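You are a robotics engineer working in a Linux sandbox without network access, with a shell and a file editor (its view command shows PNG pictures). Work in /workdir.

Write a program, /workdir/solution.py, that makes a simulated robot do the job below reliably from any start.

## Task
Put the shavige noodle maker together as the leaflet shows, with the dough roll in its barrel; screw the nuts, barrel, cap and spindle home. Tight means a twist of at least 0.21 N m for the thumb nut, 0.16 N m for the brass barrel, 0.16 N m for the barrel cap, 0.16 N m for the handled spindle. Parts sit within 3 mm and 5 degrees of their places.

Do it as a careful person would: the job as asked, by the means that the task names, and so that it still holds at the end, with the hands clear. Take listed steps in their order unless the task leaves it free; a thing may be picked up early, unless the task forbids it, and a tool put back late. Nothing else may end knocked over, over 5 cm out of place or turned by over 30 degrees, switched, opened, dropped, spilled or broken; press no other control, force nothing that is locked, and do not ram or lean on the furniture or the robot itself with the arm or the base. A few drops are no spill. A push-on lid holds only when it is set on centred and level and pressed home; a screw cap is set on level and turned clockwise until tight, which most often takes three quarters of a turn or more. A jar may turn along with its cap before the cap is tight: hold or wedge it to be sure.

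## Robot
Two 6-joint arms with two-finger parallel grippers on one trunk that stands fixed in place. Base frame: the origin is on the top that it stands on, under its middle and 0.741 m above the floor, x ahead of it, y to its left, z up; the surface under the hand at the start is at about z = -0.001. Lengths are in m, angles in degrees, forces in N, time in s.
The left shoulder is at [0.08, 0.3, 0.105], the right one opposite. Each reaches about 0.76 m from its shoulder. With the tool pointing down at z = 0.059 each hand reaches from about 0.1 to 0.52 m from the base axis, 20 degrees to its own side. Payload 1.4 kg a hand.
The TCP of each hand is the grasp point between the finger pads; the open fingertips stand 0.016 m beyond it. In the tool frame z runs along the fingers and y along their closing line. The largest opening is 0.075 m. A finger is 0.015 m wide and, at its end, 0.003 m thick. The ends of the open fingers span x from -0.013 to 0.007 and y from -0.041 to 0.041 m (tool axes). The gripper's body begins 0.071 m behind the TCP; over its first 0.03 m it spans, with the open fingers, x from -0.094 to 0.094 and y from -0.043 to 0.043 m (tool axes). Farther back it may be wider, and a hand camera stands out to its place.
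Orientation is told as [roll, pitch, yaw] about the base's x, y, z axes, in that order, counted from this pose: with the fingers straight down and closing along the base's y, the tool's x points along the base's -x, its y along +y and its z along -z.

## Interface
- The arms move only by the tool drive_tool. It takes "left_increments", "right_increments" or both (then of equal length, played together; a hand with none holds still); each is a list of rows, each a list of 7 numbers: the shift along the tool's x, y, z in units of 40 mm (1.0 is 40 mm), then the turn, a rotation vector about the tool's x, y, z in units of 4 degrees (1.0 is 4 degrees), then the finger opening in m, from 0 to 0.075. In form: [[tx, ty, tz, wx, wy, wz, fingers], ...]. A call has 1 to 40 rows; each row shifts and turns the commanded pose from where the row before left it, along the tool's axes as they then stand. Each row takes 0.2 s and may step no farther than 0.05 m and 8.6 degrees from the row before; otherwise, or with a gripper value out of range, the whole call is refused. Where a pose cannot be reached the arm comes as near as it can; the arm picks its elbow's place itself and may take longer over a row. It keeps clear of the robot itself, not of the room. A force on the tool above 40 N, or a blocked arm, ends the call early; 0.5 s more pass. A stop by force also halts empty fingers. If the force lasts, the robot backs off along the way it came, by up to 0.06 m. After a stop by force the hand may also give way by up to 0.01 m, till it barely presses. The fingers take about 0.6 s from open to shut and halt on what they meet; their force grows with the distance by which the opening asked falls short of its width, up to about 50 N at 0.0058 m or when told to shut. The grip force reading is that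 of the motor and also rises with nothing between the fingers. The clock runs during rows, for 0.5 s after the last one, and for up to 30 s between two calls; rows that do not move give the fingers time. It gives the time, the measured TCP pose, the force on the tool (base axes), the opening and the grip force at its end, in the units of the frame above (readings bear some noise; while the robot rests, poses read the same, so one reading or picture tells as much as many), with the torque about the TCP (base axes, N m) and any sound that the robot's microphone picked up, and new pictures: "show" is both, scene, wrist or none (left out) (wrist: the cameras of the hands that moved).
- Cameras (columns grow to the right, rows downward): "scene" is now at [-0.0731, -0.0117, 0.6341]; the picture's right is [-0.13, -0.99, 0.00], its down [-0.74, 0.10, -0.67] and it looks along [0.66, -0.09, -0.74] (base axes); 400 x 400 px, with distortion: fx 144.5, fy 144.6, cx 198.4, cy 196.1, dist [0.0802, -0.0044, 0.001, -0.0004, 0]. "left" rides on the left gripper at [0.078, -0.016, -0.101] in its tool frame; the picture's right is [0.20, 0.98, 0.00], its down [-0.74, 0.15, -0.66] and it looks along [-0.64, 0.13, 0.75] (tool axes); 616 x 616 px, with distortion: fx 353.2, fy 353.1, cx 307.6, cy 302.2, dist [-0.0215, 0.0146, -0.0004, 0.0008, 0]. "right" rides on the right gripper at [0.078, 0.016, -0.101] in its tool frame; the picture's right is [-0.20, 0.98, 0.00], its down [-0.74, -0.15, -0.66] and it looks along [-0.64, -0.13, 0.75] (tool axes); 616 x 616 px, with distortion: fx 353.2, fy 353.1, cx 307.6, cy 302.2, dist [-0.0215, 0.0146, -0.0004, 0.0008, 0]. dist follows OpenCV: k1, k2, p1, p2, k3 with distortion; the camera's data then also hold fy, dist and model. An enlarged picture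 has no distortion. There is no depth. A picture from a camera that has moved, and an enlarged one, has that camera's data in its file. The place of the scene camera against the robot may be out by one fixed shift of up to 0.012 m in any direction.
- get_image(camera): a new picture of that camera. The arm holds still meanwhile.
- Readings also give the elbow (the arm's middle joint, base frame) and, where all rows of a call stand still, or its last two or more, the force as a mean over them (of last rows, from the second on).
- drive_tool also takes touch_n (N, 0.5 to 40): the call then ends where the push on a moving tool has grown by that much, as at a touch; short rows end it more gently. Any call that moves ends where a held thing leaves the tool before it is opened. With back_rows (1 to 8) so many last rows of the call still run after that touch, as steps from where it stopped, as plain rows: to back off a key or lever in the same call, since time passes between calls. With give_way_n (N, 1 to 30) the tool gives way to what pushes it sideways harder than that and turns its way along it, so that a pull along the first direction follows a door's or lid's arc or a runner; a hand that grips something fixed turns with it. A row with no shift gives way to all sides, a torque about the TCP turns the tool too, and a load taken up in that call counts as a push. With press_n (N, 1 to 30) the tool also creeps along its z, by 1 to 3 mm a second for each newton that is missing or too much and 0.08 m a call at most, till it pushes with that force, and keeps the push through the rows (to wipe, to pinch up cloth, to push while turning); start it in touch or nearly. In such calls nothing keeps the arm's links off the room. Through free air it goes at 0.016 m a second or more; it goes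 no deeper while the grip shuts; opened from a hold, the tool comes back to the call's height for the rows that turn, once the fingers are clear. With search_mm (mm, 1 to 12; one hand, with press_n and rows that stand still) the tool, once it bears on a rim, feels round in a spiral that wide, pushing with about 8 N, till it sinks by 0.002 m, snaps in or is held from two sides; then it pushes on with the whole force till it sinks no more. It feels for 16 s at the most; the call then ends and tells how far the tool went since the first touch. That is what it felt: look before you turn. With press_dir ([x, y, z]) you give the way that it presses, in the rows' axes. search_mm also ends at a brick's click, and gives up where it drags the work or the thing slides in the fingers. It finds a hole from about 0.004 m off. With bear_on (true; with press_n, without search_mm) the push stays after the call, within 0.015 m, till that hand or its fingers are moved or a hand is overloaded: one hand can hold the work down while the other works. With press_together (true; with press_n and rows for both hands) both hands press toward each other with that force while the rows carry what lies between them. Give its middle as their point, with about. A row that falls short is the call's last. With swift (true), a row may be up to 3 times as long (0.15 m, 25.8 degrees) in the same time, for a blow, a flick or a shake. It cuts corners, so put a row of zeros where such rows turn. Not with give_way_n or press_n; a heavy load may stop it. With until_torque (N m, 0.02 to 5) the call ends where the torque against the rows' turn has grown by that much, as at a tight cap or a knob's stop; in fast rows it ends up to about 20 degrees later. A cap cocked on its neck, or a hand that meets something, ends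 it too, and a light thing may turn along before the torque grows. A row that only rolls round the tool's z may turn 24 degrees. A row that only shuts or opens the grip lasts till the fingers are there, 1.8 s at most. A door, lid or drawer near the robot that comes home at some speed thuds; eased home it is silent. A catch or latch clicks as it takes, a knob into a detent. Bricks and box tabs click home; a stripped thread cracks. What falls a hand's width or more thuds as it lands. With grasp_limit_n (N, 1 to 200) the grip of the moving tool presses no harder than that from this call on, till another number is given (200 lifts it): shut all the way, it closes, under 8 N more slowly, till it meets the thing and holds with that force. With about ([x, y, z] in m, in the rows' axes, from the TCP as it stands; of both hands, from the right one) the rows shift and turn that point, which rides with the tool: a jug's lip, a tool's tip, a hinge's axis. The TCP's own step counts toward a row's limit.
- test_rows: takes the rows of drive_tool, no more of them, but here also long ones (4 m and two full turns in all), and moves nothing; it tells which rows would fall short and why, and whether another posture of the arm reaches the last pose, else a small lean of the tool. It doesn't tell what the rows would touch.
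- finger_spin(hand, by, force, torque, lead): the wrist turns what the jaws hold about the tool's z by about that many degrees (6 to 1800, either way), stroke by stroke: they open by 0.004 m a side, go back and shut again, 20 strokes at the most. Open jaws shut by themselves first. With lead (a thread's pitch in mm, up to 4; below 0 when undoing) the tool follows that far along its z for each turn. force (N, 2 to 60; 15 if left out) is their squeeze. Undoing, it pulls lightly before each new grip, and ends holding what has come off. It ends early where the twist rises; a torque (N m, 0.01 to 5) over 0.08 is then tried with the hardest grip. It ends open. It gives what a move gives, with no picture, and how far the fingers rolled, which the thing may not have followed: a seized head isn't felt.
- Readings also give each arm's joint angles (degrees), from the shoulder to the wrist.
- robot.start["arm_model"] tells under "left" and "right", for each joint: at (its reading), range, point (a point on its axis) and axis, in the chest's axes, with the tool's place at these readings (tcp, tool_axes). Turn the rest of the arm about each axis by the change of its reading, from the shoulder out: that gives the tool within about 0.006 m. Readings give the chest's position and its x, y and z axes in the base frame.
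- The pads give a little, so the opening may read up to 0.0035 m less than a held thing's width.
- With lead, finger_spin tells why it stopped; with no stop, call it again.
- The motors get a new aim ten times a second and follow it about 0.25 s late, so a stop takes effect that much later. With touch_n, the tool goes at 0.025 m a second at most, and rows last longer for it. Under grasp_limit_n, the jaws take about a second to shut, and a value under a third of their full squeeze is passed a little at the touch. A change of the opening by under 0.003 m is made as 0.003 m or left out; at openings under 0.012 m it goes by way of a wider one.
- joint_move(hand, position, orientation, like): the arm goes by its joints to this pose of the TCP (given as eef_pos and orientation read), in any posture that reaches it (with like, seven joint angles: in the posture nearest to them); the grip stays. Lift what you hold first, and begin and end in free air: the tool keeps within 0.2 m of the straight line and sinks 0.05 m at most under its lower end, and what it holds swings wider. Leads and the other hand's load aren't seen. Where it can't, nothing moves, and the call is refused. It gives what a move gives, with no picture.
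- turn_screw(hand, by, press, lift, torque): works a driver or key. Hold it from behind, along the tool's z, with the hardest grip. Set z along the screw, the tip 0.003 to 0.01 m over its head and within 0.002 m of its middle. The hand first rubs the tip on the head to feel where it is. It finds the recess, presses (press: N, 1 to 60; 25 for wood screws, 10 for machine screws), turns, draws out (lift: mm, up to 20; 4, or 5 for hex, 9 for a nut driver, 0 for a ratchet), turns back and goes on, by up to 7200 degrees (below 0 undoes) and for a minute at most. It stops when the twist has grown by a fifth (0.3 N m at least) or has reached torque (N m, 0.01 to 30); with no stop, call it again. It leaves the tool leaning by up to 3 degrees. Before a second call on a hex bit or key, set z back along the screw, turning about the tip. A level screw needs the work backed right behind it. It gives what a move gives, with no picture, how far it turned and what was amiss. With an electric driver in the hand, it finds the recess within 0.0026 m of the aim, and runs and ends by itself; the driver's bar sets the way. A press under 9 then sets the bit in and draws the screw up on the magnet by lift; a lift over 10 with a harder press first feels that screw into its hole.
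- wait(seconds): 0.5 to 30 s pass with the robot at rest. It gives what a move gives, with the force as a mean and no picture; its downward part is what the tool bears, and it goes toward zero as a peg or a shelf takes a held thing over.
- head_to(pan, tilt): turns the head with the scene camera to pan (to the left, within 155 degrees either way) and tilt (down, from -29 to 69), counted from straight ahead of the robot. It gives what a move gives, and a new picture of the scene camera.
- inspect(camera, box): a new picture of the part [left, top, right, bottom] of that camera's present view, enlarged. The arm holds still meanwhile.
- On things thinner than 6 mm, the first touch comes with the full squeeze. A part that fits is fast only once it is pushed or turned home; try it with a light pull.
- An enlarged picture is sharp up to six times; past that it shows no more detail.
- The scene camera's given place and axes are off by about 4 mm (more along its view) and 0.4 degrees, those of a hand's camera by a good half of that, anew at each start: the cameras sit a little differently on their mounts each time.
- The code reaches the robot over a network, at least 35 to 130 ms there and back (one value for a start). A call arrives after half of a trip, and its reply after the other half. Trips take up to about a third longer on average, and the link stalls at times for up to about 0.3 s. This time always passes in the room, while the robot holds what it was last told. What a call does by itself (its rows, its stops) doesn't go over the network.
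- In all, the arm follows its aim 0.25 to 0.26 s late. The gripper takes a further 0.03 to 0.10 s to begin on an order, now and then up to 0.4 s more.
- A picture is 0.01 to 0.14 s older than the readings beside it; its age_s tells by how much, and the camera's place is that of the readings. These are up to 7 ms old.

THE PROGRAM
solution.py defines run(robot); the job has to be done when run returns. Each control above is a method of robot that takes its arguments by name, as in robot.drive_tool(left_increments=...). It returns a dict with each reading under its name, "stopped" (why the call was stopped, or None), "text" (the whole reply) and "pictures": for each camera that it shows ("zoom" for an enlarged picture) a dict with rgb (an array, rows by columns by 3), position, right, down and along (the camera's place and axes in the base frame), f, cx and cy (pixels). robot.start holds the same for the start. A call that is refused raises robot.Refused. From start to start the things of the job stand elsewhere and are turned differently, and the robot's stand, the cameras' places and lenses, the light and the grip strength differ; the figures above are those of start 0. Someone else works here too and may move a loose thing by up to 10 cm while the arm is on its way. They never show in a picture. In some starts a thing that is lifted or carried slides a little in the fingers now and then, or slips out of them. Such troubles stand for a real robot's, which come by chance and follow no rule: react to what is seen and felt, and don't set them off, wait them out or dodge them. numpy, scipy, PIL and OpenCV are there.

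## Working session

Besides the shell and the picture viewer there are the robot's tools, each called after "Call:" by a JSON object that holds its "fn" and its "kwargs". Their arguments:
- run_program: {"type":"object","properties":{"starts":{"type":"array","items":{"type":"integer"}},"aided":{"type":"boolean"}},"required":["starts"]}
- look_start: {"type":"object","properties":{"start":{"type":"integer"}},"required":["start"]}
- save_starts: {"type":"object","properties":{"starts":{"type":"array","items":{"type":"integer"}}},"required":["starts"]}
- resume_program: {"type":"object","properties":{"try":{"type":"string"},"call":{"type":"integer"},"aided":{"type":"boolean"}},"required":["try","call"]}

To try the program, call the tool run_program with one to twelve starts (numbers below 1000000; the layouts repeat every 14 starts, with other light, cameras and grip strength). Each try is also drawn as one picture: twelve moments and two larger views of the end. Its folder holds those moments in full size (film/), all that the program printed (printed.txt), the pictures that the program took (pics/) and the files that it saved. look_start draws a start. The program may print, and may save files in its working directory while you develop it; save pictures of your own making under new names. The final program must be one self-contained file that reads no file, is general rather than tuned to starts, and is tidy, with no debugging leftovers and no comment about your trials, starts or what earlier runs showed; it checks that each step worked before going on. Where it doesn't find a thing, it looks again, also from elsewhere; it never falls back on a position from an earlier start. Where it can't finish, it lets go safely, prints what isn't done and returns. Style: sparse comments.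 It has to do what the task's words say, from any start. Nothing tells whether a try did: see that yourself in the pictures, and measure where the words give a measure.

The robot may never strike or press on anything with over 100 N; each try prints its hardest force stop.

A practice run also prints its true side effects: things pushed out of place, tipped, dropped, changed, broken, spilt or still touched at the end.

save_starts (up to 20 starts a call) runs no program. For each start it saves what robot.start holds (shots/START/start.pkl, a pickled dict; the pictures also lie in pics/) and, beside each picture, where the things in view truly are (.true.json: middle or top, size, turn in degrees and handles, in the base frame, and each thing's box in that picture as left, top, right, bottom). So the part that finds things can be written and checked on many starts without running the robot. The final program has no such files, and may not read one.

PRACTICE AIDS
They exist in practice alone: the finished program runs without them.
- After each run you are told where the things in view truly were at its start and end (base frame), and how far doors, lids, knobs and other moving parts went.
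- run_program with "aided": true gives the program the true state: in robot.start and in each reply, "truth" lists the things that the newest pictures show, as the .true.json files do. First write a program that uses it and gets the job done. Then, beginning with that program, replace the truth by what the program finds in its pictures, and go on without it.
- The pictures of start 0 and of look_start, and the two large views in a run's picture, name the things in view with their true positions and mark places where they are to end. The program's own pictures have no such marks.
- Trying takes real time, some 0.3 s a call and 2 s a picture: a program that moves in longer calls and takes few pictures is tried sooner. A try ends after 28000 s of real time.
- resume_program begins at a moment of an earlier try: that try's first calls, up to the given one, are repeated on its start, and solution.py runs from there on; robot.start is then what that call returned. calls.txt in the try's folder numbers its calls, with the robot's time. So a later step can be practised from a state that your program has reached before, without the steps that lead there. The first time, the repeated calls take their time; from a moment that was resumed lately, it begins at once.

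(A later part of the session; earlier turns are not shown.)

```bash
cd /workdir; cat dev/j_find.py dev/k_survey.py
```

```text
from i_sight import *

# Number, colour of the main body and least score of a fit, in the order of the search.
LOOKS = {"base": (1, "grey", 0.5), "saucer": (1, "blue", 0.3), "collar": (1, "warm", 0.4), "barrel": (1, "warm", 0.5),
         "cap": (1, "warm", 0.5), "holder": (1, "warm", 0.45), "spindle": (1, "warm", 0.28), "leg": (3, "warm", 0.55),
         "piston": (1, "warm", 0.71), "cup": (1, "grey", 0.6), "dough": (1, "pale", 0.7), "sieve": (1, "grey", 0.72),
         "nut": (3, "grey", 0.68)}
# The tilts, other than upright, at which a part can lie on the table.
TILTS = {"cup": (90, 180), "leg": (90,), "collar": (180,), "nut": (47, 90, 180), "sieve": (90, 180),
         "barrel": (94, 180), "dough": (90,), "piston": (90, 142, 180), "cap": (90, 136, 180), "spindle": (90,)}
FLAT = ("plate", "saucer")
STALE = 0.6
LEAST = {"spindle": 0.35}


def resting(kind, tilt, yaw):
    R = rot(Z * yaw * DEG) @ rot(Y * tilt * DEG) @ rot(Z * 90 * DEG * (kind == "spindle"))
    return frame(-Z * (SKINS[kind] @ R[2]).min(), R)


def headings(kind, tilt, step):
    return range(0, 360 if tilt % 180 else PERIODS.get(kind, 1), step)


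class Plan(View):
    """Pictures taken from one place, redrawn as if the camera looked straight down, a millimetre to the pixel."""

    CORNER = np.array([-0.03, -1.0])
    SIZE = (800, 2000)

    def __init__(self, eye, table):
        self.table, self.pose = table, frame(eye, np.array([Y, X, -Z]).T)
        self.f, self.centre = (eye[2] - table) / MM, (eye[:2] - self.CORNER)[::-1] / MM
        self.wipe()

    def wipe(self):
        self.rgb, self.fresh = np.zeros(self.SIZE + (3,), np.uint8), np.ones(self.SIZE, bool)
        self.valid, self.own = np.zeros((2,) + self.SIZE, bool)
        return self

    def paste(self, view, clear):
        square = np.float32([(0, 0), (1, 0), (1, 1), (0, 1)]) * 20 + len(view.rgb) / 2
        warp = cv2.getPerspectiveTransform(square, np.float32(self.project(view.on_plane(square, self.table))))
        inside = cv2.warpPerspective(np.full(view.rgb.shape[:2], 255, np.uint8), warp, self.SIZE[::-1]) == 255
        new = inside & clear & ~self.valid
        ahead = self.on_plane(np.argwhere(new)[:, ::-1], self.table) - view.pose[:3, 3]
        new[new] = ahead @ view.pose[:3, 2] > 0
        self.rgb[new], self.valid[new] = cv2.warpPerspective(view.rgb, warp, self.SIZE[::-1])[new], True

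    def finish(self):
        """Sort the pixels by how they differ from the bare table around them."""
        View.__init__(self, self.rgb, self.f, self.centre, self.pose, valid=ndimage.binary_erosion(self.valid, None, 3))
        tones = cv2.transform(np.log(cv2.GaussianBlur(np.float32(self.rgb), (0, 0), 1.0) + 6),
                              np.array([(1 / 3, 1 / 3, 1 / 3), (1, 0, -1), (0.5, -1, 0.5)]))
        tones -= np.median(tones[::4, ::4][self.valid[::4, ::4]], 0)
        for blur, limit in ((20, 0.4), (8, 0.2)):
            bare = np.float32(self.valid & (abs(tones) < (limit, 0.15, 0.08)).all(2))[::4, ::4]
            ground = cv2.GaussianBlur(tones[::4, ::4] * bare[..., None], (0, 0), blur)
            tones -= cv2.resize(ground / (cv2.GaussianBlur(bare, (0, 0), blur)[..., None] + 0.02), self.SIZE[::-1])
        light, warmth, tint = np.moveaxis(tones * self.valid[..., None], 2, 0)
        self.colours = {"warm": warmth > 0.42, "blue": warmth < -0.14, "grey": (warmth < 0.42) & (abs(tint) < 0.25),
                        "pale": (light > 0.12) & (warmth < 0.42) & (abs(tint) < 0.25)}
        self.covered = (light > 0.25) | (light < -0.8) | (abs(warmth) > 0.25) | (abs(tint) > 0.2)
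        self.rims = cv2.morphologyEx(np.uint8(self.covered | (light > 0.16)), cv2.MORPH_CLOSE, np.ones((5, 5))) > 0
        solid = cv2.dilate(np.uint8(self.rims), np.ones((4, 4)))[::4, ::4]
        solid = np.uint8(ndimage.binary_fill_holes(np.pad(solid, ((0, 40), (0, 0)), "edge")))
        core = cv2.morphologyEx(solid, cv2.MORPH_OPEN, np.ones((33, 33)))
        self.core, self.large = (cv2.resize(mask[:-40], self.SIZE[::-1]) > 0
                                 for mask in (core, cv2.dilate(core, np.ones((15, 15))) & solid))
        return self

    def at(self, mask, points):
        u, v = np.moveaxis(np.round(self.project(points)).astype(int), -1, 0)
        return mask[np.clip(v, 0, self.SIZE[0] - 1), np.clip(u, 0, self.SIZE[1] - 1)]

    def where(self, test, height=0):
        """The pixels whose rays, at that height over the table, pass a test."""
        points = self.on_plane(np.mgrid[2:self.SIZE[1]:4, 2:self.SIZE[0]:4].T, self.table + height)
        return cv2.resize(255 * np.uint8(test(points.reshape(-1, 3))).reshape(len(points), -1), self.SIZE[::-1]) == 255

    def mark_fresh(self, first):
        """Mark where a part may have come to lie since the first overview."""
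        if self.pose is first.pose:
            change = np.subtract(*(np.log(cv2.GaussianBlur(np.float32(p.rgb), (0, 0), 1.5) + 6) for p in (self, first)))
            change -= np.median(change[::4, ::4][(self.valid & first.valid)[::4, ::4]], 0)
            self.fresh = cv2.morphologyEx(np.uint8(abs(change).max(2) > 0.09), cv2.MORPH_CLOSE, np.ones((11, 11))) > 0
            self.fresh |= first.own
        else:
            for height in (0, 0.012, 0.025):
                self.fresh &= self.where(lambda points: first.at(first.own | ~first.rims, points), height)

    def silhouette(self, things, margin):
        mask = np.zeros(self.SIZE, np.uint8)
        for thing in things:
            thickness = 2 * margin + 16 * (thing.kind == "plate")
            for hull in HULLS[thing.kind]:
                rim = cv2.convexHull(np.int32(self.project(apply(thing.pose, hull)) + 0.5))
                cv2.polylines(cv2.fillConvexPoly(mask, rim, 1), [rim], True, 1, thickness)
        return mask > 0

    def sweep(self, solids, pose, shifts):
        """How well the outline of a body lies on edges, for each of the level shifts."""
        bare = copy.copy(self)
        bare.valid = np.broadcast_to(True, self.SIZE)
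        line, maps = Outline(solids, shifted(pose, shifts.mean(0)), bare), self.edge_maps(3)
        steps, score = np.float32(shifts - shifts.mean(0))[:, :2].T, np.zeros(len(shifts))
        for points, keep in ((30, len(shifts)), (200, len(shifts) // 20 + 20)):
            pick, best = slice(None, None, len(line.weights) // points + 1), np.argsort(-score)[:keep]
            where = np.float32(line.flow[pick, :, :2]) @ steps[:, best] + np.float32(line.pixels[pick, :, None])
            u, v = np.moveaxis(np.int32(where / 3 + 1.5), 1, 0)
            hits = maps.take((line.bins[pick, None] * maps.shape[1] + v) * maps.shape[2] + u, mode="clip")
            score[:] = 0
            score[best] = line.weights[pick] @ hits / (line.weights[pick].sum() + 0.1)
        return score

    def candidates(self, kind, known, tumbled):
        """Fits of that kind of thing wherever its colour shows, the best first."""
        colour, solids, eye = LOOKS[kind][1], SHAPES[kind], self.pose[:3, 3]
        supports = FLAT + ("base",) * tumbled
        free = self.valid & ~self.large & ~self.silhouette([t for t in known if t.kind not in supports], 2)
        mask, showing = self.colours[colour] & free, self.covered | self.colours["pale"]
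        stray = showing & free & ~self.silhouette(known, 3)
        tinted, anything = (np.where(free, np.float32(m), 0.6) for m in (mask, showing))
        body, skin = (p[::len(p) // 60 + 1] for p in (solids[0].skin(6 * MM), SKINS[kind]))

        def likeness(pose, shifts=np.zeros(3)):
            a, b, c = (self.at(m, apply(pose, p) + shifts[..., None, :]).mean(-1)
                       for m, p in ((tinted, body), (anything, skin), (self.fresh, skin)))
            return (np.minimum(1, a / 0.55) * (np.minimum(1, b / 0.85) ** 2 if colour == "warm" else 1)
                    * np.interp(c, (0.25, 0.6), (STALE, 1)))

        spots, starts = 3 * np.argwhere(ndimage.binary_dilation(mask[::3, ::3], None, 7 if kind in PERIODS else 2)), []
        for tilt in (0,) + TILTS.get(kind, ())[:9 if tumbled else kind in ("barrel", "spindle")]:
            for yaw in headings(kind, tilt, 8):
                rest = shifted(resting(kind, tilt, yaw), Z * self.table)
                middle = apply(rest, skin.mean(0))
                shifts = self.on_plane(spots[:, ::-1], middle[2]) - middle
                tiles = spots // (400 if kind == "base" else 200 if tilt or kind in PERIODS else 100) @ [1, 8]
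                for group in (shifts[tiles == tile] for tile in np.unique(tiles)):
                    score = self.sweep(solids, rest, group)
                    score[score > 0] *= likeness(rest, group[score > 0])
                    for _ in range(3):
                        starts.append((score.max(), shifted(rest, group[score.argmax()])))
                        score[norm(group - group[score.argmax()], axis=1) < 0.012] = 0
        fits = []
        for _, start in sorted(starts, key=lambda s: -s[0])[:60]:
            thing = Thing(kind, start)
            if len(fits) > 24 or any(norm(gap(start, f.pose) / TWIST) < 9 for f in fits):
                continue
            view = self.behind([(t.solids, t.pose) for t in known if t.kind not in FLAT and in_line(eye, t, thing)])
            turn = 6 * (kind in PERIODS or abs(start[2, 2]) < 0.9)
            prior = spread(9 if kind == "base" else (4, 4, 2), (1.5, 1.5, turn))
            fit = Fit(solids, start, prior, [view], (3, 2, 1.4, 0.8))
            thing.pose = fit.pose
            rim = self.silhouette([thing], 4) & ~self.silhouette([thing], 2)
            fit.score *= likeness(fit.pose) * min(1, fit.seen / 0.6) * min(1, 1.2 - stray[rim].sum() / (rim.sum() + 1))
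            fit.score *= 1 if start[2, 2] > 0.9 else 0.95
            fits.append(fit)
        return sorted(fits, key=lambda fit: -fit.score)
from j_find import *


class Survey(Sight):
    """Finding the parts, and mapping whatever else stands on the table."""

    def __init__(self, robot):
        super().__init__(robot)
        self.plan, self.refuted, self.last_seen = None, [], {}

    def park(self, arm, outward=128):
        posture = np.array([-outward, 32, 38, 80, 90, 0]) * DEG
        if abs(arm.q - posture).max() > 6 * DEG:
            self.travel(arm, posture)

    def make_way(self, arm):
        self.park(self.other(arm))

    def unshaded(self, plan, holder=None):
        """The pixels that the robot itself does not hide."""
        mask, rays = np.ones(plan.SIZE, np.uint8), unit(np.array(box(*[(-1, 0, 1)] * 3), float))
        groups = [(POLE[:2] if holder is None else POLE, 0.012)]
        for arm in self.arms:
            *links, hand = arm.hull.balls(arm.q, arm.hull.hand(arm.width))
            groups += [(link, 0.014) for link in (links[:3] if arm is holder else links)]
            groups += [] if arm is holder else [(hand[::-3], 0.018)]
        for balls, margin in groups:
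            for rim in balls[:, None, :3] + (balls[:, None, 3:] + margin) * rays:
                if rim[:, 2].max() < plan.pose[2, 3] - 0.02:
                    cv2.fillConvexPoly(mask, cv2.convexHull(np.int32(plan.project(rim))), 0)
        return mask > 0

    def overview(self, plan):
        """Piece the table together from the scene camera while the arms stand aside."""
        cells = plan.on_plane(np.mgrid[5:plan.SIZE[1]:10, 5:plan.SIZE[0]:10].T.reshape(-1, 2), self.table)
        pixels, size = self.raw_pixels(None, cells), len(self.lens["rgb"])
        reach = np.min([norm(cells - arm.chain.points[0], axis=1) for arm in self.arms], 0)
        wanted, tiles = (reach < 0.76) & (abs(pixels / size - 0.5).max(1) < 0.49), pixels // (size / 6.4) @ [1, 8]
        for inward in (None, *self.arms):
            for arm in sorted(self.arms, key=lambda a: a is inward):
                self.park(arm, -45 if arm is inward else 128)
            clear = self.unshaded(plan)
            todo = wanted & (clear & ~plan.valid)[5::10, 5::10].ravel()
            for tile in np.unique(tiles[todo]):
                if (todo & (tiles == tile)).sum() > 8:
                    plan.paste(self.look(None, cells[todo & (tiles == tile)]), clear)
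        return plan.finish()

    def hover(self, point, slant):
        """Bring the nearer hand that gets there to where it sees the point from about that far off the vertical."""
        for arm in self.nearest(point):
            self.make_way(arm)
            arm.opening = OPEN
            choices = self.viewpoints(arm, point, 0.24 - 0.08 * slant, 0.42 - 0.15 * slant, 0.12)
            if len(choices):
                eyes = (arm.chain.forward(choices) @ arm.mount)[:, :3, 3]
                self.travel(arm, choices[abs(np.arccos(unit(eyes - point)[:, 2]) - slant).argmin()])
                return arm
        return None

    def glance(self, place):
        """The table around a place, from above."""
        point = np.r_[place[:2], self.table]
        arm = self.hover(point, 0)
        if not arm:
            return None
        view = self.look(arm, point + np.array(box((-0.17, 0.17), (-0.17, 0.17), (0,))))
        plan = Plan(view.pose[:3, 3], self.table)
        plan.paste(view, self.unshaded(plan, arm) & plan.where(view.sees))
        return plan.finish()

    def missing(self, kinds):
        return [kind for kind in kinds if sum(t.kind == kind for t in self.things) < LOOKS[kind][0]]

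    def lose(self, thing):
        self.things.remove(thing)
        self.refuted.append(thing)
        self.last_seen[thing.kind] = thing.centre

    def identify(self, thing, views):
        """Try a part in each way that it can lie, and keep the pose that the views agree on best."""
        point, options = thing.centre, []
        ground = self.table + 0.012 * (norm(point[:2] - self.base.pose[:2, 3]) < 0.082)
        for tilt in (0,) + TILTS[thing.kind]:
            poses = [resting(thing.kind, tilt, yaw) for yaw in headings(thing.kind, tilt, 10)]
            poses = [shifted(pose, np.r_[(point - apply(pose, thing.middle))[:2], ground]) for pose in poses]
            for view in views:
                fit = self.match(thing, view, spread((8, 8, 3), (2, 2, 5 * (len(poses) > 1))), poses, thorough=True)
                fits = [fit if other is view else self.match(thing, other, spread(2, 2), [fit.pose]) for other in views]
                options.append((sum(f.evidence for f in fits), fit.pose))
        thing.evidence, thing.pose = max(options, key=lambda option: option[0], default=(0, thing.pose))
        self.log("identify", thing.kind, thing.evidence, thing.centre / MM, np.arccos(thing.pose[2, 2]) / DEG, np.array([o[0] for o in options]).round())

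    def examine(self, thing):
        """Take two close looks at what seems to be a part."""
        ball, views = thing.centre + (thing.reach + 0.028) * np.vstack([np.eye(3), -np.eye(3)]), []
        for slant in (10 * DEG, 45 * DEG):
            arm = self.hover(thing.centre, slant)
            if arm:
                views.append(self.look(arm, ball))
                self.debug("examined", views[-1], [thing], Fit(thing.solids, thing.pose, spread(1, 1), views[-1:]))
        self.identify(thing, views)

    def take_stock(self, plan, kinds):
        for kind in self.missing(kinds):
            found, lost = [], [t.centre for t in self.refuted if t.kind == kind]
            for fit in plan.candidates(kind, self.things, bool(lost)):
                thing = Thing(kind, fit.pose)
                doubts = sum(norm(centre - thing.centre) < 0.015 for centre in lost)
                if kind == "spindle" and fit.pose[2, 2] > 0.9:
                    feet = [apply(t.pose, 6 * MM * Z) for t in self.things if t.kind == "holder"]
                    if feet and norm(feet[0][:2] - thing.centre[:2]) < 0.02:
                        thing.pose[:3, 3] = feet[0]
                    else:
                        doubts += 3
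                found.append((fit.score * 0.8 ** doubts / (STALE if lost else 1), thing))
            tried = []
            for score, thing in sorted(found, key=lambda f: -f[0]):
                if (score < LOOKS[kind][2] or len(tried) > 2 or not self.missing([kind])
                        or any(norm(t.centre - thing.centre) < 0.02 for t in self.things + tried if t.kind == kind)):
                    continue
                self.log("found", kind, score, thing.centre / MM, thing.pose[:3, 2])
                if lost:
                    self.examine(thing)
                if lost and thing.evidence < 9:
                    tried.append(thing)
                else:
                    self.admit(thing, 4 if lost else 11)
            self.refuted += tried
        self.debug_plan(plan)

    def admit(self, thing, margin):
        self.things.append(thing)
        self.plan.own |= self.plan.silhouette([thing], margin)
        thing.evidence = 0
        if thing.kind == "base":
            self.built.append(thing)
            self.table = self.plan.table = thing.pose[2, 3]

    def map_clutter(self):
        """Distances to all else that the overview shows: small things are taken as low, large ones as leaning back."""
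        plan, known = self.plan, self.plan.own | self.plan.silhouette(self.plates, 11)
        small = ndimage.binary_fill_holes(plan.rims & ~known & ~plan.large) & ~known
        small = cv2.morphologyEx(np.uint8(small), cv2.MORPH_OPEN, np.ones((9, 9))) > 0
        self.corner = np.r_[plan.CORNER, self.table]
        cells = self.corner + self.CELL * np.moveaxis(np.mgrid[:100, :250, :40], 0, -1)
        heights = cells[..., 2] - self.table
        depth = self.CELL * plan.at(plan.core, cells[:, :, :1]).cumsum(0)
        standing = np.logical_and.accumulate(plan.at(plan.large | ~plan.valid, cells), 2) & (heights < 2.5 * depth)
        taken = standing | plan.at(small, cells) & (heights < 0.045) & ~plan.at(known, cells[:, :, :1])
        taken[-1] = True
        self.clutter = np.float32(ndimage.distance_transform_edt(~taken) - 0.4) * self.CELL

    def seek(self, kinds, afresh=True):
        """Look for what is missing over the whole table, then from the hands: where it was lost, and place by place."""
        near = [self.last_seen[kind] for kind in self.missing(kinds) if kind in self.last_seen]
        blind = [scale * thing.centre for thing in self.built[:1] for scale in (1.35, 1)]
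        blind += [(0.14, -0.42), (0.14, 0.42), (0.1, 0)]
        grid = [(x, y) for x in (0.45, 0.25, 0.6, 0.06) for y in (-0.12, -0.36, 0.12, -0.6, 0.36, 0.6)]
        for count, place in enumerate([None] * afresh + near + blind + grid):
            if not self.missing(kinds):
                return
            plan = self.overview(copy.copy(self.plan).wipe()) if place is None else self.glance(place)
            if plan:
                if near:
                    plan.mark_fresh(self.plan)
                self.take_stock(plan, kinds if near else LOOKS)
                for thing in sorted(self.refuted, key=lambda t: -t.evidence):
                    if thing.evidence > max(9 - count, 4.5) and thing.kind in self.missing(kinds):
                        self.admit(thing, 4)
                self.map_clutter()
        if self.missing(kinds):
            raise Trouble("no %s is to be found" % self.missing(kinds)[0])
```

```bash
cd /workdir; cat dev/l_plan.py dev/o_job.py
```

```text
from k_survey import *

# Where a part can be held: how far the fingertips reach from its top and from its bottom, its width there,
# and how far beyond the TCP its axis lies (mm).
HANDLE = (25, 37, 16.6, 11.5)
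WIDE_OPEN = (4, 13.5, 27, 12.5)
BANDS = {"cup": [(17, 13, 62, 8)], "leg": [(30, 30, 24, 8)], "collar": [(10.5, 19, 49, 8)],
         "nut": [(4, 13.5, 27, 8), WIDE_OPEN], "sieve": [(6, 9, 41, 8)],
         "barrel": [(30, 45, 49, 8), (3, 12, 58.6, 8)], "dough": [(23, 13, 38, 8)],
         "piston": [(15.5, 25, 14, 8), (3, 14, 41, 8)], "cap": [(6, 20, 58.6, 8)],
         "spindle": [(58, 72, 20, 8), (33, 47, 12, 11.5), (16, 32, 12, 11.5), HANDLE]}
PAD = np.array([-1, 0, 8]) * MM
GAP = 0.014


def spins(step, end=360):
    return frame(R=rot(np.outer(np.arange(0, end, step) * DEG, Z)))


def grasp(band, yaw, lean):
    """Tool poses in the frame of a part."""
    axes, pad = grip_axes(*np.broadcast_arrays(yaw, lean)), np.r_[PAD[:2], band[3] * MM]
    tips = axes[..., 2, :] @ (FINGERS[1][0].corners[:4] - pad).T
    height = np.where(axes[..., 2, 2] < 0.01, band[0] * MM - tips.min(-1), band[1] * MM - tips.max(-1))
    return frame(np.multiply.outer(height, Z) - axes @ pad, axes)


class Holds:
    """All the ways to hold one kind of part, with a cost for how little of it the pads touch."""

    def __init__(self, kind, hull):
        def depth(points):
            return -np.min([solid.distance(points) for solid in SHAPES[kind]], 0)

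        axis, rows = np.outer(np.arange(0.25, 80, 0.5) * MM, (0, 0, 1, 0)), []
        for band in BANDS[kind]:
            width, mount = band[2] * MM, ACROSS if band is HANDLE else np.eye(4)
            yaw, lean = np.mgrid[0:360 if band is HANDLE else PERIODS.get(kind, 1):15, -180:180:7.5].reshape(2, -1)
            tools, core = mount @ grasp(band, yaw * DEG, lean * DEG), carried(mount, axis)
            touch = ((FINGERS[1][0].distance(carried(inv(tools), core)[..., :3] + Y * MM) < 0)
                     & (depth(core[:, :3] + tools[:, None, :3, 1] * (width / 2 - 0.8 * MM)) > 0)).sum(1) / 2
            balls = carried(tools, hull.hand(width + 4 * MM))
            good = (touch > 1) & ((depth(balls[..., :3]) + balls[..., 3]).max(1) < 0)
            sizes = np.outer((width, OPEN if band is WIDE_OPEN else min(width + GAP, OPEN)), good[good])
            rows.append((tools[good], *sizes, 25 / touch[good] ** 2 + 3 * (band != BANDS[kind][0])))
        self.tools, self.widths, self.openings, self.costs = map(np.concatenate, zip(*rows))


class Station:
    """Poses of a part that are as good as each other, and what each hold costs each arm there."""

    def __init__(self, poses, costs):
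        self.poses, self.costs, self.best = poses, costs, costs.min(1)

    def pose(self, side, hold):
        return self.poses[self.costs[side, :, hold].argmin()]


class Planner(Survey):
    """Choosing hands and holds, with stops on the table where a single hold will not do."""

    STOP = 10.0

    def __init__(self, robot):
        super().__init__(robot)
        self.holds, self.shunned = {kind: Holds(kind, self.arms[0].hull) for kind in BANDS}, []

    def awkwardness(self, arm, tools, opening, lift, skip):
        """The cost of reaching each tool pose and rising from it; infinite where that cannot be done."""
        cost, hand = np.full(tools.shape[:-2], np.inf), arm.hull.hand(opening)
        rind = hand[ConvexHull(hand[:, :3]).vertices]
        lowest = (tools[..., 2, :3] @ rind[:, :3].T - rind[:, 3]).min(-1) + tools[..., 2, 3] - self.table
        able = lowest > -0.006
        if not (arm.ready and able.any()):
            return cost
        tools = tools[able]
        out = (tools[:, :3, 3] - arm.chain.points[0]) * (1, 1, 0)
        q = arm.chain.inverse(shifted(tools, np.array([0 * out, lift * self.upward(tools), 0.03 * out])))
        margin = arm.chain.margin(q - arm.offsets) / DEG
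        margin = np.where(margin[2] > 0, margin[:2].min(0), -1)
        room = np.where(margin > 3, self.FAR, -1.0)
        for level in q[:2]:
            room[room > 0] = np.minimum(room[room > 0], self.clearance(arm, level[room > 0], hand, skip, True))
        total = (16 * np.exp(-abs(room) / 0.002) + 10 * np.exp((3 - margin) / 3.5) + (norm(out, axis=1) / 0.5) ** 4
                 + 6 * (1 + tools[:, 2, 2]) + (tools[:, 2, 1] / 0.2) ** 2 + 20 * (lowest[able] < -0.003)
                 + ((q[0, :, 4] / DEG - 90) / 45) ** 2 + (q[0, :, 5] / DEG / 110) ** 2)
        for tool in self.shunned:
            total += 5 * (abs((tools - tool)[:, :3] / (0.35, 0.35, 0.35, 0.03)).max((1, 2)) < 1)
        cost[able] = np.where(room > 0, total, np.inf)
        return cost

    def station(self, kind, poses, lift=0.03, skip=()):
        holds = self.holds[kind]
        costs = np.zeros((2, len(poses), len(holds.tools)))
        for side, arm in enumerate(self.arms):
            for opening in np.unique(holds.openings):
                alike = holds.openings == opening
                costs[side][:, alike] = self.awkwardness(arm, poses[:, None] @ holds.tools[alike], opening, lift, skip)
        return Station(poses, costs)

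    def rest(self, part, pose):
        return self.station(part.kind, pose @ spins(PERIODS.get(part.kind, 10)), skip=[part])

    def free_spots(self, part):
        """A roomy place on the table for each arm and one for both, not far from the part."""
        spots = np.array(box(np.arange(0.14, 0.55, 0.015), np.arange(-0.7, 0.7, 0.015), [self.table]))
        spots = spots[self.plan.at(self.plan.valid, spots)]
        room = self.room(np.insert(spots + 0.01 * Z, 3, 0.075, 1)[:, None], [part])
        off = np.array([(norm(spots - arm.chain.points[0], axis=1) - 0.38) ** 2 for arm in self.arms])
        worth = room - 0.04 * norm(spots - part.centre, axis=1) - 2.5 * np.vstack([off, off.max(0)])
        return spots[np.unique(np.where(room > part.reach - 0.065, worth, worth - 1).argmax(1))]

    def stops(self, part, tilts):
        """Stations on the table at which a part can be left and taken anew."""
        poses = [resting(part.kind, tilt, yaw) for tilt in tilts for yaw in headings(part.kind, tilt, 20)]
        return [self.rest(part, shifted(pose, spot - apply(pose, part.middle) * (1, 1, 0)))
                for spot in self.free_spots(part) for pose in poses]

    def next_move(self, part, start, goal):
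        """The arm's number, the hold and the station for the first stage of the cheapest way to the goal."""
        costs, stations = self.holds[part.kind].costs, [goal]
        firm = [0] * (part.kind != "spindle") + [t for t in TILTS[part.kind] if abs(t - 90) < 9]
        for tilts, enough in (([], self.STOP + 3 + (costs + goal.best).min()), (firm, np.inf), ([100], np.inf)):
            stations += self.stops(part, tilts) if tilts else []
            table = np.array([station.best for station in stations])
            onward = np.r_[0, np.full(len(stations) - 1, np.inf)]
            for _ in range(4):
                arrival = table + onward[:, None, None]
                onward = np.r_[0, self.STOP + (table[1:] + costs + arrival.min(0)).min((1, 2), initial=np.inf)]
            total = start.best + costs + arrival
            if total.min() < enough:
                index, side, hold = np.unravel_index(total.argmin(), total.shape)
                self.log("move", part.kind, "stop" if index else "goal", side, "lean", np.arctan2(-self.holds[part.kind].tools[hold][2, 0], -self.holds[part.kind].tools[hold][2, 2]) / DEG, self.holds[part.kind].widths[hold] / MM, "cost", start.best[side, hold], costs[hold], table[index, side, hold], onward[index])
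                return side, hold, stations[index]
        part.sure = False
        raise Trouble("no hand can bring the %s to its place" % part.kind)
from n_screw import *

# In the leaflet's order: the part, the one it is sighted against, the height of its seat over the base,
# the heights over that seat at which it enters and is let go, and the pitch of its thread (mm).
STEPS = ([("cup", "base", 12, 4, 0, 0)] + 3 * [("leg", "base", 12, 83, 0, 0)] + [("collar", "base", 72, 23, 0, 0)]
         + 3 * [("nut", "base", 80, 15, 7.5, 1.25)]
         + [("sieve", "collar", 88, 4, 0, 0), ("barrel", "collar", 80, 20, 6, 3), ("dough", "barrel", 100, 55, 33, 0),
            ("piston", "barrel", 136, 19, 0, 0), ("cap", "barrel", 143, 12, 9, 3), ("spindle", "cap", 164, 20, 16, 4)])


class Job(Screwing):
    """The whole assembly, step by step."""

    def __init__(self, robot):
        super().__init__(robot)
        self.done, self.part, self.place, self.fittings = 0, None, None, 0

    def prepare(self):
        """Find the base, calibrate the arms on it and find the parts."""
        for _ in range(2):
            self.things, self.built, self.sightings, self.scene_fix = list(self.plates), [], [], np.eye(4)
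            self.plan = self.overview(Plan(self.camera(None)[:3, 3], self.table))
            self.take_stock(self.plan, ["base"])
            self.map_clutter()
            self.seek(["base"], afresh=False)
            self.sight_base(None, self.plan, spread(8, 2))
            for arm in self.arms:
                self.make_way(arm)
                self.calibrate(arm)
            if all(arm.ready for arm in self.arms):
                break
        self.things = self.plates + self.built
        self.plan.pose, self.plan.table = self.scene_fix @ self.plan.pose, self.table
        self.take_stock(self.plan, LOOKS)
        self.map_clutter()
        self.seek(BANDS, afresh=False)

    def goal(self, kind, seat, mouth, let_go):
        poses = shifted(seat, Z * (let_go + 3 * MM)) @ spins(120 if kind == "collar" else 10)
        station = self.station(kind, poses, mouth + 0.007 - let_go, [self.part])
        if kind == "spindle":
            outward = np.array([heading(seat[:3, 3] - arm.chain.points[0]) for arm in self.arms])
            askew = wrap(heading(poses[:, :3, 0].T) - outward[:, None] - 25 * DEG, np.pi)
            twisted = np.max([np.roll(station.costs, k, 1) for k in range(4)], 0)
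            return Station(poses, twisted + (askew[..., None] / (30 * DEG)) ** 4)
        if kind in ("leg", "collar", "nut"):
            # The thin studs can only be sighted from well above.
            leans = np.arccos(-self.holds[kind].tools[:, 2, 2].clip(-1, 1))
            return Station(poses, station.costs + (np.maximum(leans - 25 * DEG, 0) / (6 * DEG)) ** 2)
        return station

    def fetch(self, kind, height, mouth, let_go):
        """Get a part into a hand that can fit it, and choose its place on the base; gives the arm."""
        self.place = None
        for _ in range(7):
            for thing in [t for t in self.things if not t.sure and t not in self.built]:
                self.lose(thing)
            self.seek([kind])
            parts = [t for t in self.things if t.kind == kind and t not in self.built]
            seats = [self.base.pose @ shifted(T, Z * height) for T in (STUDS if LOOKS[kind][0] > 1 else [np.eye(4)])]
            taken = [t.pose[:3, 3] for t in self.built if t.kind == kind]
            seats = [seat for seat in seats if all(norm(seat[:3, 3] - spot) > 0.02 for spot in taken)]
            starts, goals = [self.rest(p, p.pose) for p in parts], [self.goal(kind, s, mouth, let_go) for s in seats]
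            costs = np.minimum([[(start.best + goal.best).min() for goal in goals] for start in starts], 50)
            i, j = min(zip(*linear_sum_assignment(costs)), key=lambda ij: (parts[ij[0]] is not self.part, costs[ij]))
            side, hold, station = self.next_move(parts[i], starts[i], goals[j])
            arm, self.part, parts[i].pose = self.arms[side], parts[i], starts[i].pose(side, hold)
            self.pick(arm, self.part, hold)
            if station is goals[j]:
                self.place = inv(self.base.pose) @ shifted(station.pose(side, hold), -Z * (let_go + 3 * MM))
                return arm
            self.set_down(arm, station.pose(side, hold))
        raise Trouble("the %s does not come to hand" % kind)

    def off_seat(self):
        return inv(self.base.pose @ self.place) @ self.part.pose

    def confirm(self, arm, guide, rest):
        """Gives the arm that sees the part in its place, at most that high over its seat; looks twice if need be."""
        part, expected = self.part, inv(self.base.pose) @ self.part.pose
        for slant in (50 * DEG, 25 * DEG):
            arm = arm or self.hover(part.centre, slant)
            part.pose = self.base.pose @ expected
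            if arm and self.gauge(arm, part, guide, 90):
                off, loose = self.off_seat(), 3 if part in self.built or part.kind == "dough" else 1
                self.log("off seat", part.kind, off[:3, 3] / MM, tilt(off) / DEG)
                self.leaning = unit(part.pose[:3, 2] * (1, 1, 0))
                degrees = 2 if part.kind == "piston" and self.fittings < 3 else 4 * loose
                if max(norm(off[:2, 3]), off[2, 3] - rest) < 2.5 * MM * loose and tilt(off) < degrees * DEG:
                    return arm
            arm = None
        return None

    def step(self, kind, guide, *sizes):
        height, mouth, let_go, pitch = np.multiply(sizes, MM)
        guide, rest, arm = next(t for t in self.built if t.kind == guide), let_go * (pitch > 0), None
        self.shift(self.built, self.level())
        if self.place is not None and norm(self.off_seat()[:2, 3]) < 0.02:
            if self.part not in self.built:
                self.part.pose = self.base.pose @ shifted(self.place, Z * rest)
            arm = self.confirm(None, guide, rest)
        del self.built[self.done + 1:]
        if not arm:
            arm = self.fetch(kind, height, mouth, let_go)
            self.insert(arm, guide, self.base.pose @ self.place, mouth, let_go)
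            self.fittings += 1
            self.part.pose = self.base.pose @ shifted(self.place, Z * rest)
            arm = self.confirm(arm, guide, rest)
            if not arm:
                self.place = None
                raise Trouble("the %s does not sit right" % kind)
            self.part.pose[2, 3] += rest - pitch / 12 * (kind == "spindle") - self.off_seat()[2, 3]
        self.built.append(self.part)
        if pitch:
            self.screw(arm, self.part, guide, self.place, pitch)
        if kind != "spindle":
            self.part.pose = self.base.pose @ self.place
        self.done, self.part, self.place, self.fittings, self.shunned = self.done + 1, None, None, 0, []

    def put_away(self, arm):
        part, side = arm.load, self.arms.index(arm)
        for tilts in ((0, 90) if part.kind != "spindle" else (90,), (0, 180)):
            station = min(self.stops(part, tilts), key=lambda s: s.best[side, part.hold] + 3 * tilt(s.poses[0]))
            if station.best[side, part.hold] < np.inf:
                return self.set_down(arm, station.pose(side, part.hold))
        return self.set_down(arm, part.source)

    def find_work(self):
        """Look for the base, with all that is on it, from above."""
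        plan = self.glance(self.base.pose[:3, 3])
        if plan:
            solids = [Group(t.solids, inv(self.base.pose) @ t.pose) for t in self.built]
            guesses = self.level() @ frame(R=rot(np.outer(np.arange(-56, 57, 8) * DEG, Z)))
            fit = locate(solids, guesses, spread((40, 40, 1), (0.3, 0.3, 4)), [plan], keep=6)
            self.log("work", fit.score, gap(self.base.pose, fit.pose) / TWIST)
            if fit.score > 0.4:
                self.shift(self.built, fit.pose)

    def recover(self):
        """Empty the hands, back them off and make sure of where the work stands."""
        for arm in self.arms:
            if arm.load and not grips(arm, arm.load, arm.load.width):
                arm.unload()
            if arm.gape and not arm.load:
                arm.open(arm.gape)
            if self.clearance(arm, arm.q[None], self.hand(arm), [arm.load]) < 0.01:
                self.withdraw(arm)
            if arm.load:
                self.put_away(arm)
        if self.built and not self.base.sure:
            self.find_work()

    def persist(self, tries, action, *args):
        for attempt in range(1, tries + 1):
            try:
                if attempt > 1:
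                    self.recover()
                return action(*args)
            except (Trouble, ValueError, self.robot.Refused) as trouble:
                self.log("TROUBLE", trouble)
                if attempt == tries:
                    raise

    def raise_hands(self):
        for arm in self.arms:
            over = arm.chain.points[0] * (1, 1, 0) + (0.32, 0, 0.27)
            arm.follow([arm.chain.inverse(frame(over, grip_axes(0, 35 * DEG)))])

    def clear_hands(self):
        for arm in self.arms:
            if arm.load or arm.gape:
                raise Trouble("the %s hand still holds on" % arm.side)
            self.park(arm)

    def assemble(self):
        self.persist(2, self.raise_hands)
        self.persist(3, self.prepare)
        self.save("0")
        for step in STEPS:
            self.log("STEP", self.done, step[0])
            self.persist(7, self.step, *step)
            self.save(str(self.done))


def run(robot):
    job = Job(robot)
    for stage in (job.assemble, lambda: job.persist(4, job.clear_hands)):
        try:
            stage()
        except (Trouble, ValueError, robot.Refused) as trouble:
            print("Stopped: %s." % trouble)
    if job.done < len(STEPS):
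        print("Not done: %s." % ", ".join(step[0] for step in STEPS[job.done:]))
    else:
        print("The noodle maker is put together.")
```

```bash
cd /workdir; cat dev/m_hands.py
```

```text
from l_plan import *

SQUEEZE = {"cup": 15, "leg": 25, "collar": 40, "nut": 25, "sieve": 20, "barrel": 40, "dough": 3.5, "piston": 45,
           "cap": 40, "spindle": 40}
WITNESSED = ("spindle",)


def tilt(pose):
    return norm(swing(pose[:3, 2], Z))


def grips(arm, part, width):
    return width - (9 if part.kind == "dough" else 5) * MM < arm.width < width + 3 * MM


class Hands(Planner):
    """Picking parts up, setting them down and fitting them, guided by the hands' cameras."""

    def __init__(self, robot):
        super().__init__(robot)
        self.leaning = np.zeros(3)

    def check(self, arm, part, shift):
        """Measure a part anew; tells whether it is still there."""
        view = self.look(arm, around([part], (3 * shift + 4) * MM))
        turn = 4 * (part.kind in PERIODS or abs(part.pose[2, 2]) < 0.9)
        guesses = [turned(part.pose, part.centre, Z * yaw * DEG) for yaw in {0, -1.5 * turn, 1.5 * turn}]
        fit = self.match(part, view, spread((shift, shift, 2), (2, 2, turn)), guesses, thorough=True)
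        self.debug("check", view, [part], fit)
        part.sure = fit.score > LEAST.get(part.kind, 0.5)
        if part.sure:
            change, axis = gap(part.pose, fit.pose), part.pose[:3, 2] * (part.kind not in PERIODS)
            part.pose = nudged(part.pose, change - np.r_[0, 0, 0, axis] * (change[3:] @ axis))
        return part.sure

    def pick(self, arm, part, number):
        hold, width = self.holds[part.kind].tools[number], self.holds[part.kind].widths[number]
        self.make_way(arm)
        arm.opening = self.holds[part.kind].openings[number]
        self.shunned.append(part.pose @ hold)
        self.travel(arm, self.escape(arm, part.pose @ hold)[-1])
        if not self.check(arm, part, 6):
            raise Trouble("the %s is not where it was" % part.kind)
        if self.clearance(arm, arm.chain.inverse(part.pose @ hold)[None], self.hand(arm), [part]) < -MM:
            raise Trouble("no room to take the %s that way" % part.kind)
        self.close_in(arm, part.pose @ hold)
        self.check(arm, part, 2)
        for _ in range(4):
            miss = gap(arm.tool, part.pose @ hold)
            self.log("miss", miss / TWIST)
            if norm(miss[:3] / (1.5, 1.5, 1)) < MM:
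                break
            arm.nudge(arm.tool, miss, (0.9, 0.9, 0.6, 1.5, 1.5, 1.5) * TWIST)
        miss, part.sure = gap(arm.tool, part.pose @ hold)[:3] @ arm.tool[:3, :3], False
        if norm(miss) > 5 * MM:
            raise Trouble("the fingers do not get around the %s" % part.kind)
        arm.shut(SQUEEZE[part.kind])
        self.log("shut", arm.width / MM)
        if not grips(arm, part, width):
            raise Trouble("the fingers did not close on the %s" % part.kind)
        arm.load, part.hold, part.width, part.source, part.witness = part, number, width, part.pose, None
        part.anchor = part.grip = shifted(inv(hold), miss * (1, 0, 1))
        self.withdraw(arm)

    def release(self, arm):
        width = arm.load.width
        arm.unload()
        arm.open(width + GAP)
        self.withdraw(arm)

    def squash(self, part, view, prior):
        """Give a soft part the shape that it shows between the pads."""
        closing, shapes = part.anchor[1, :3], []
        for share in np.arange(0.04, 0.2, 0.012):
            part.solids = [Group(SHAPES[part.kind], frame(R=np.eye(3) - share * np.outer(closing, closing)))]
            shapes.append((self.match(part, view, prior, [part.pose]).score, part.solids))
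        part.solids = max(shapes, key=lambda shape: shape[0])[1]

    def track_load(self, arm, view, search):
        """Measure how the held part sits: the pads keep it centred, but it may shift and swivel between them."""
        part, pad, closing = arm.load, apply(arm.tool, PAD), arm.tool[:3, 1]
        part.pose, anchor = arm.tool @ part.grip, arm.tool @ part.anchor
        axis = arm.tool[:3, 2] if part.kind == "spindle" else anchor[:3, 2]
        effect = np.kron(np.eye(2), np.array([np.cross(closing, axis), closing, axis]).T)
        effect[:3, 3:] = np.cross(effect[:3, :3].T, anchor[:3, 3] - pad).T
        swivels = 4 if part.kind == "spindle" else 0.8, 4, 3 * (part.kind in PERIODS)
        # The size of the squashed dough does not tell its distance.
        prior = effect @ spread((2.5 * (part.kind != "dough"), 0.5, 2.5), swivels) @ effect.T
        if part.kind == "dough" and search:
            self.squash(part, view, prior)
        fit = self.match(part, view, prior, [part.pose] * search, anchor)
        if fit.score < 0.55:
            guesses = [turned(anchor, pad, closing * swivel * DEG) @ frame(R=rot(Z * spin * DEG))
                       for swivel in range(-18, 19, 6) for spin in (range(-12, 13, 4) if part.kind in PERIODS else [0])]
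            swivelled = self.match(part, view, 1.5 * prior, guesses)
            fit = swivelled if swivelled.score > fit.score + 0.025 else fit
        self.debug("held", view, [part], fit)
        if fit.score < 0.3 or not grips(arm, part, part.width):
            raise Trouble("the %s does not show in the hand" % part.kind)
        part.pose = fit.pose
        if part.kind == "spindle":
            part.pose = trace_thread(fit.pose, view, unit(np.cross(fit.pose[:3, 2], part.centre - view.pose[:3, 3])))
        part.grip = inv(arm.tool) @ part.pose

    def level(self):
        return frame(np.r_[self.base.pose[:2, 3], self.table], rot(Z * heading(self.base.pose[:3, 0])))

    def track_work(self, guide, view, shift):
        """Measure where the work stands, by one of its parts."""
        anchor = self.level() @ inv(self.base.pose) @ guide.pose
        fit = self.match(guide, view, spread((shift, shift, 1.3), (0.3, 0.3, 0.5)), [anchor] * (shift > 1), anchor)
        self.debug("target", view, [guide], fit)
        if fit.seen < 0.04:
            return
        self.base.sure = fit.score > 0.35
        if not self.base.sure:
            raise Trouble("the %s is not where it was" % guide.kind)
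        self.shift(self.built, fit.pose @ inv(guide.pose) @ self.base.pose)

    def call_witness(self, arm):
        """Bring the other hand's camera to where it sees the held part from the side."""
        other, points = self.other(arm), apply(arm.tool @ arm.load.grip, arm.load.skin[::4])
        middle = points.mean(0)
        choices = self.viewpoints(other, middle, 0.25, 0.55, 0.15, 2000, (-10, 110))
        if other.ready and len(choices):
            eyes = (other.chain.forward(choices) @ other.mount)[:, :3, 3]
            across = abs(np.cross(unit(eyes - middle), self.camera(arm)[:3, 3] - middle)[:, 2])
            shown = [1 - hidden(gripper(arm.tool, arm.width), eye, points).mean() for eye in eyes]
            self.travel(other, choices[(across * shown).argmax()])
            arm.regain_aim()
            arm.load.witness, other.adrift = other, True

    def cross_check(self, arm, guide):
        """Let the witness measure what the holding hand sees poorly: how far from it the held part is, and leans."""
        part = arm.load
        view = self.look(part.witness, around([part, guide], 0.012)).behind(gripper(arm.tool, arm.width))
        fit = self.match(guide, view, spread(3, 0.3), [guide.pose])
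        self.debug("side", view, [guide], fit)
        if fit.score > 0.45 and fit.seen > 0.1:
            view.pose = guide.pose @ inv(fit.pose) @ view.pose
            axes = np.kron(np.eye(2), rot(Z * heading(part.centre - self.camera(arm)[:3, 3])))
            guesses = [turned(part.pose, part.centre, axes[:3, 1] * lean * DEG) for lean in range(-6, 7, 3)]
            prior = axes @ spread((3, 0, 1.5), (0, 3, 3 * (part.kind == "spindle"))) @ axes.T
            fit = self.match(part, view, prior, guesses)
            self.debug("cross", view, [part], fit)
            if fit.score > 0.45 and fit.seen > 0.3:
                part.pose = fit.pose
            if part.kind == "spindle":
                part.pose = trace_thread(part.pose, view, axes[:3, 0])
            part.grip = inv(arm.tool) @ part.pose
            self.log("grip", gap(part.anchor, part.grip) / TWIST)

    def compare(self, arm, guide, shift):
        """Measure the held part and the one it is to meet in one picture."""
        arm.load.pose = arm.tool @ arm.load.grip
        view = self.look(arm, around([arm.load, guide], (3 * shift + 3) * MM))
        self.track_load(arm, view, shift > 1)
        self.track_work(guide, view, shift)
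        if arm.load.witness:
            self.cross_check(arm, guide)

    def miss(self, arm, goal):
        part = arm.load
        part.pose = arm.tool @ part.grip
        miss = gap(part.pose, goal)
        if part.kind != "collar":
            miss[3:] = swing(part.pose[:3, 2], goal[:3, 2])
        return miss

    def bring(self, arm, goal, pace, free):
        twist = self.miss(arm, goal)
        arm.straight(nudged(arm.load.pose, twist) @ inv(arm.load.grip), pace, free)

    def align(self, arm, guide, place):
        """Bring the held part to a place given in the frame of the guide."""
        tolerance = (0.45, 0.45, 1.5, 1.2, 1.2, 0.45 if arm.load.kind == "collar" else 20) * TWIST
        for attempt in range(14):
            self.compare(arm, guide, 1)
            miss = self.miss(arm, guide.pose @ place)
            self.log("align", miss / TWIST)
            if norm(miss / tolerance) < 1.6 + 0.1 * attempt:
                return
            arm.nudge(arm.load.pose, miss, tolerance)
        raise Trouble("the %s will not line up" % arm.load.kind)

    def enter(self, arm, guide, place, depth):
        """Dip the held part below a place at the mouth; tells whether it went in."""
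        for attempt in range(3):
            miss = self.miss(arm, guide.pose @ place) * (1, 1, 1, 0, 0, 0)
            miss[2] -= depth
            arm.nudge(arm.load.pose, miss, (0.4, 0.4, 1, 2.5, 2.5, 2) * TWIST, False)
            self.compare(arm, guide, 1)
            miss = self.miss(arm, guide.pose @ place)
            self.log("enter", miss / TWIST, arm.force)
            if miss[2] > 0.5 * depth and norm(miss[:2]) < 3 * MM:
                return True
        return False

    def tamp(self, arm, seat):
        """The dough lands aslant: press it level, too lightly to dent it, and prop the piston against its leaning."""
        for aside, height in ((0, -10), (3.5, 3), (3.5, -2)):
            self.bring(arm, shifted(seat, (aside * self.leaning + height * Z) * MM), 0.3, False)
            self.log("tamp", self.miss(arm, seat) / TWIST, arm.force)

    def insert(self, arm, guide, seat, mouth, let_go):
        """Lower the held part through the mouth and let go of it, at these heights over its seat."""
        part, seat = arm.load, inv(guide.pose) @ seat

        def over(height):
            return guide.pose @ shifted(seat, Z * height)

        self.shunned.append(over(let_go + 3 * MM) @ inv(part.grip))
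        self.travel(arm, self.escape(arm, over(mouth + 0.01) @ inv(part.grip), 1)[-1])
        if part.kind in WITNESSED:
            self.call_witness(arm)
        self.compare(arm, guide, 3)
        self.close_in(arm, over(mouth + 0.007) @ inv(part.grip), 1)
        for attempt in range(4):
            self.align(arm, guide, shifted(seat, Z * (mouth + 0.003)))
            if self.enter(arm, guide, shifted(seat, Z * mouth), min(mouth - let_go + MM, 0.005)):
                self.bring(arm, over(let_go - (5 if part.kind == "piston" else 1) * MM), 0.3, False)
                miss = self.miss(arm, over(let_go))
                self.log("lowered", miss / TWIST, arm.force)
                if max(norm(miss[:2]), -miss[2]) < 5 * MM:
                    break
            self.bring(arm, over(mouth + 0.007), 0.3, False)
            if attempt and not part.witness:
                self.call_witness(arm)
            self.compare(arm, guide, 2)
        else:
            raise Trouble("the %s does not go in" % part.kind)
        for _ in range(3 * (part.kind == "dough")):
            miss = self.miss(arm, over(let_go))
            if norm(miss[:2]) > MM:
                arm.nudge(part.pose, miss, (0.5, 0.5, 2, 1.2, 1.2, 20) * TWIST)
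        if part.kind == "piston":
            self.tamp(arm, over(0))
        if part.kind == "spindle":
            twists = frame(R=rot(np.outer(np.arange(1, 7) * -5 * DEG, Z)))
            tools = nudged(part.pose, self.miss(arm, over(let_go - 2 * MM))) @ twists @ inv(part.grip)
            arm.follow(arm.chain.inverse(tools), 0.5, False)
        self.release(arm)
        self.make_way(arm)

    def set_down(self, arm, pose):
        """Put the held part on the table, making up for its swivel in the fingers as far as there is room."""
        part = arm.load
        self.make_way(arm)
        self.shunned.append(pose @ inv(part.anchor))
        self.travel(arm, self.escape(arm, pose @ inv(part.anchor), 4)[-1])
        part.pose = arm.tool @ part.grip
        self.track_load(arm, self.look(arm, around([part], 0.012)), True)
        poses = line(pose @ inv(part.anchor) @ part.grip, pose, 6)[::-1]
        poses[:, 2, 3] = self.table - (poses[:, 2, :3] @ part.skin.T).min(1)
        q = arm.chain.inverse(poses @ inv(part.grip))
        best = poses[np.minimum(self.clearance(arm, q, arm.hull.hand(arm.width), [part]), MM).argmax()]
        self.close_in(arm, best @ inv(part.grip), 3)
        miss = gap(arm.tool @ part.grip, shifted(best, -1.5 * MM * Z))
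        self.log("set down", miss / TWIST)
        if miss[2] < -MM:
            arm.nudge(arm.tool @ part.grip, miss * (0, 0, 1, 0, 0, 0), TWIST, False)
        self.release(arm)
        part.pose = pose
        self.check(arm, part, 6)
```

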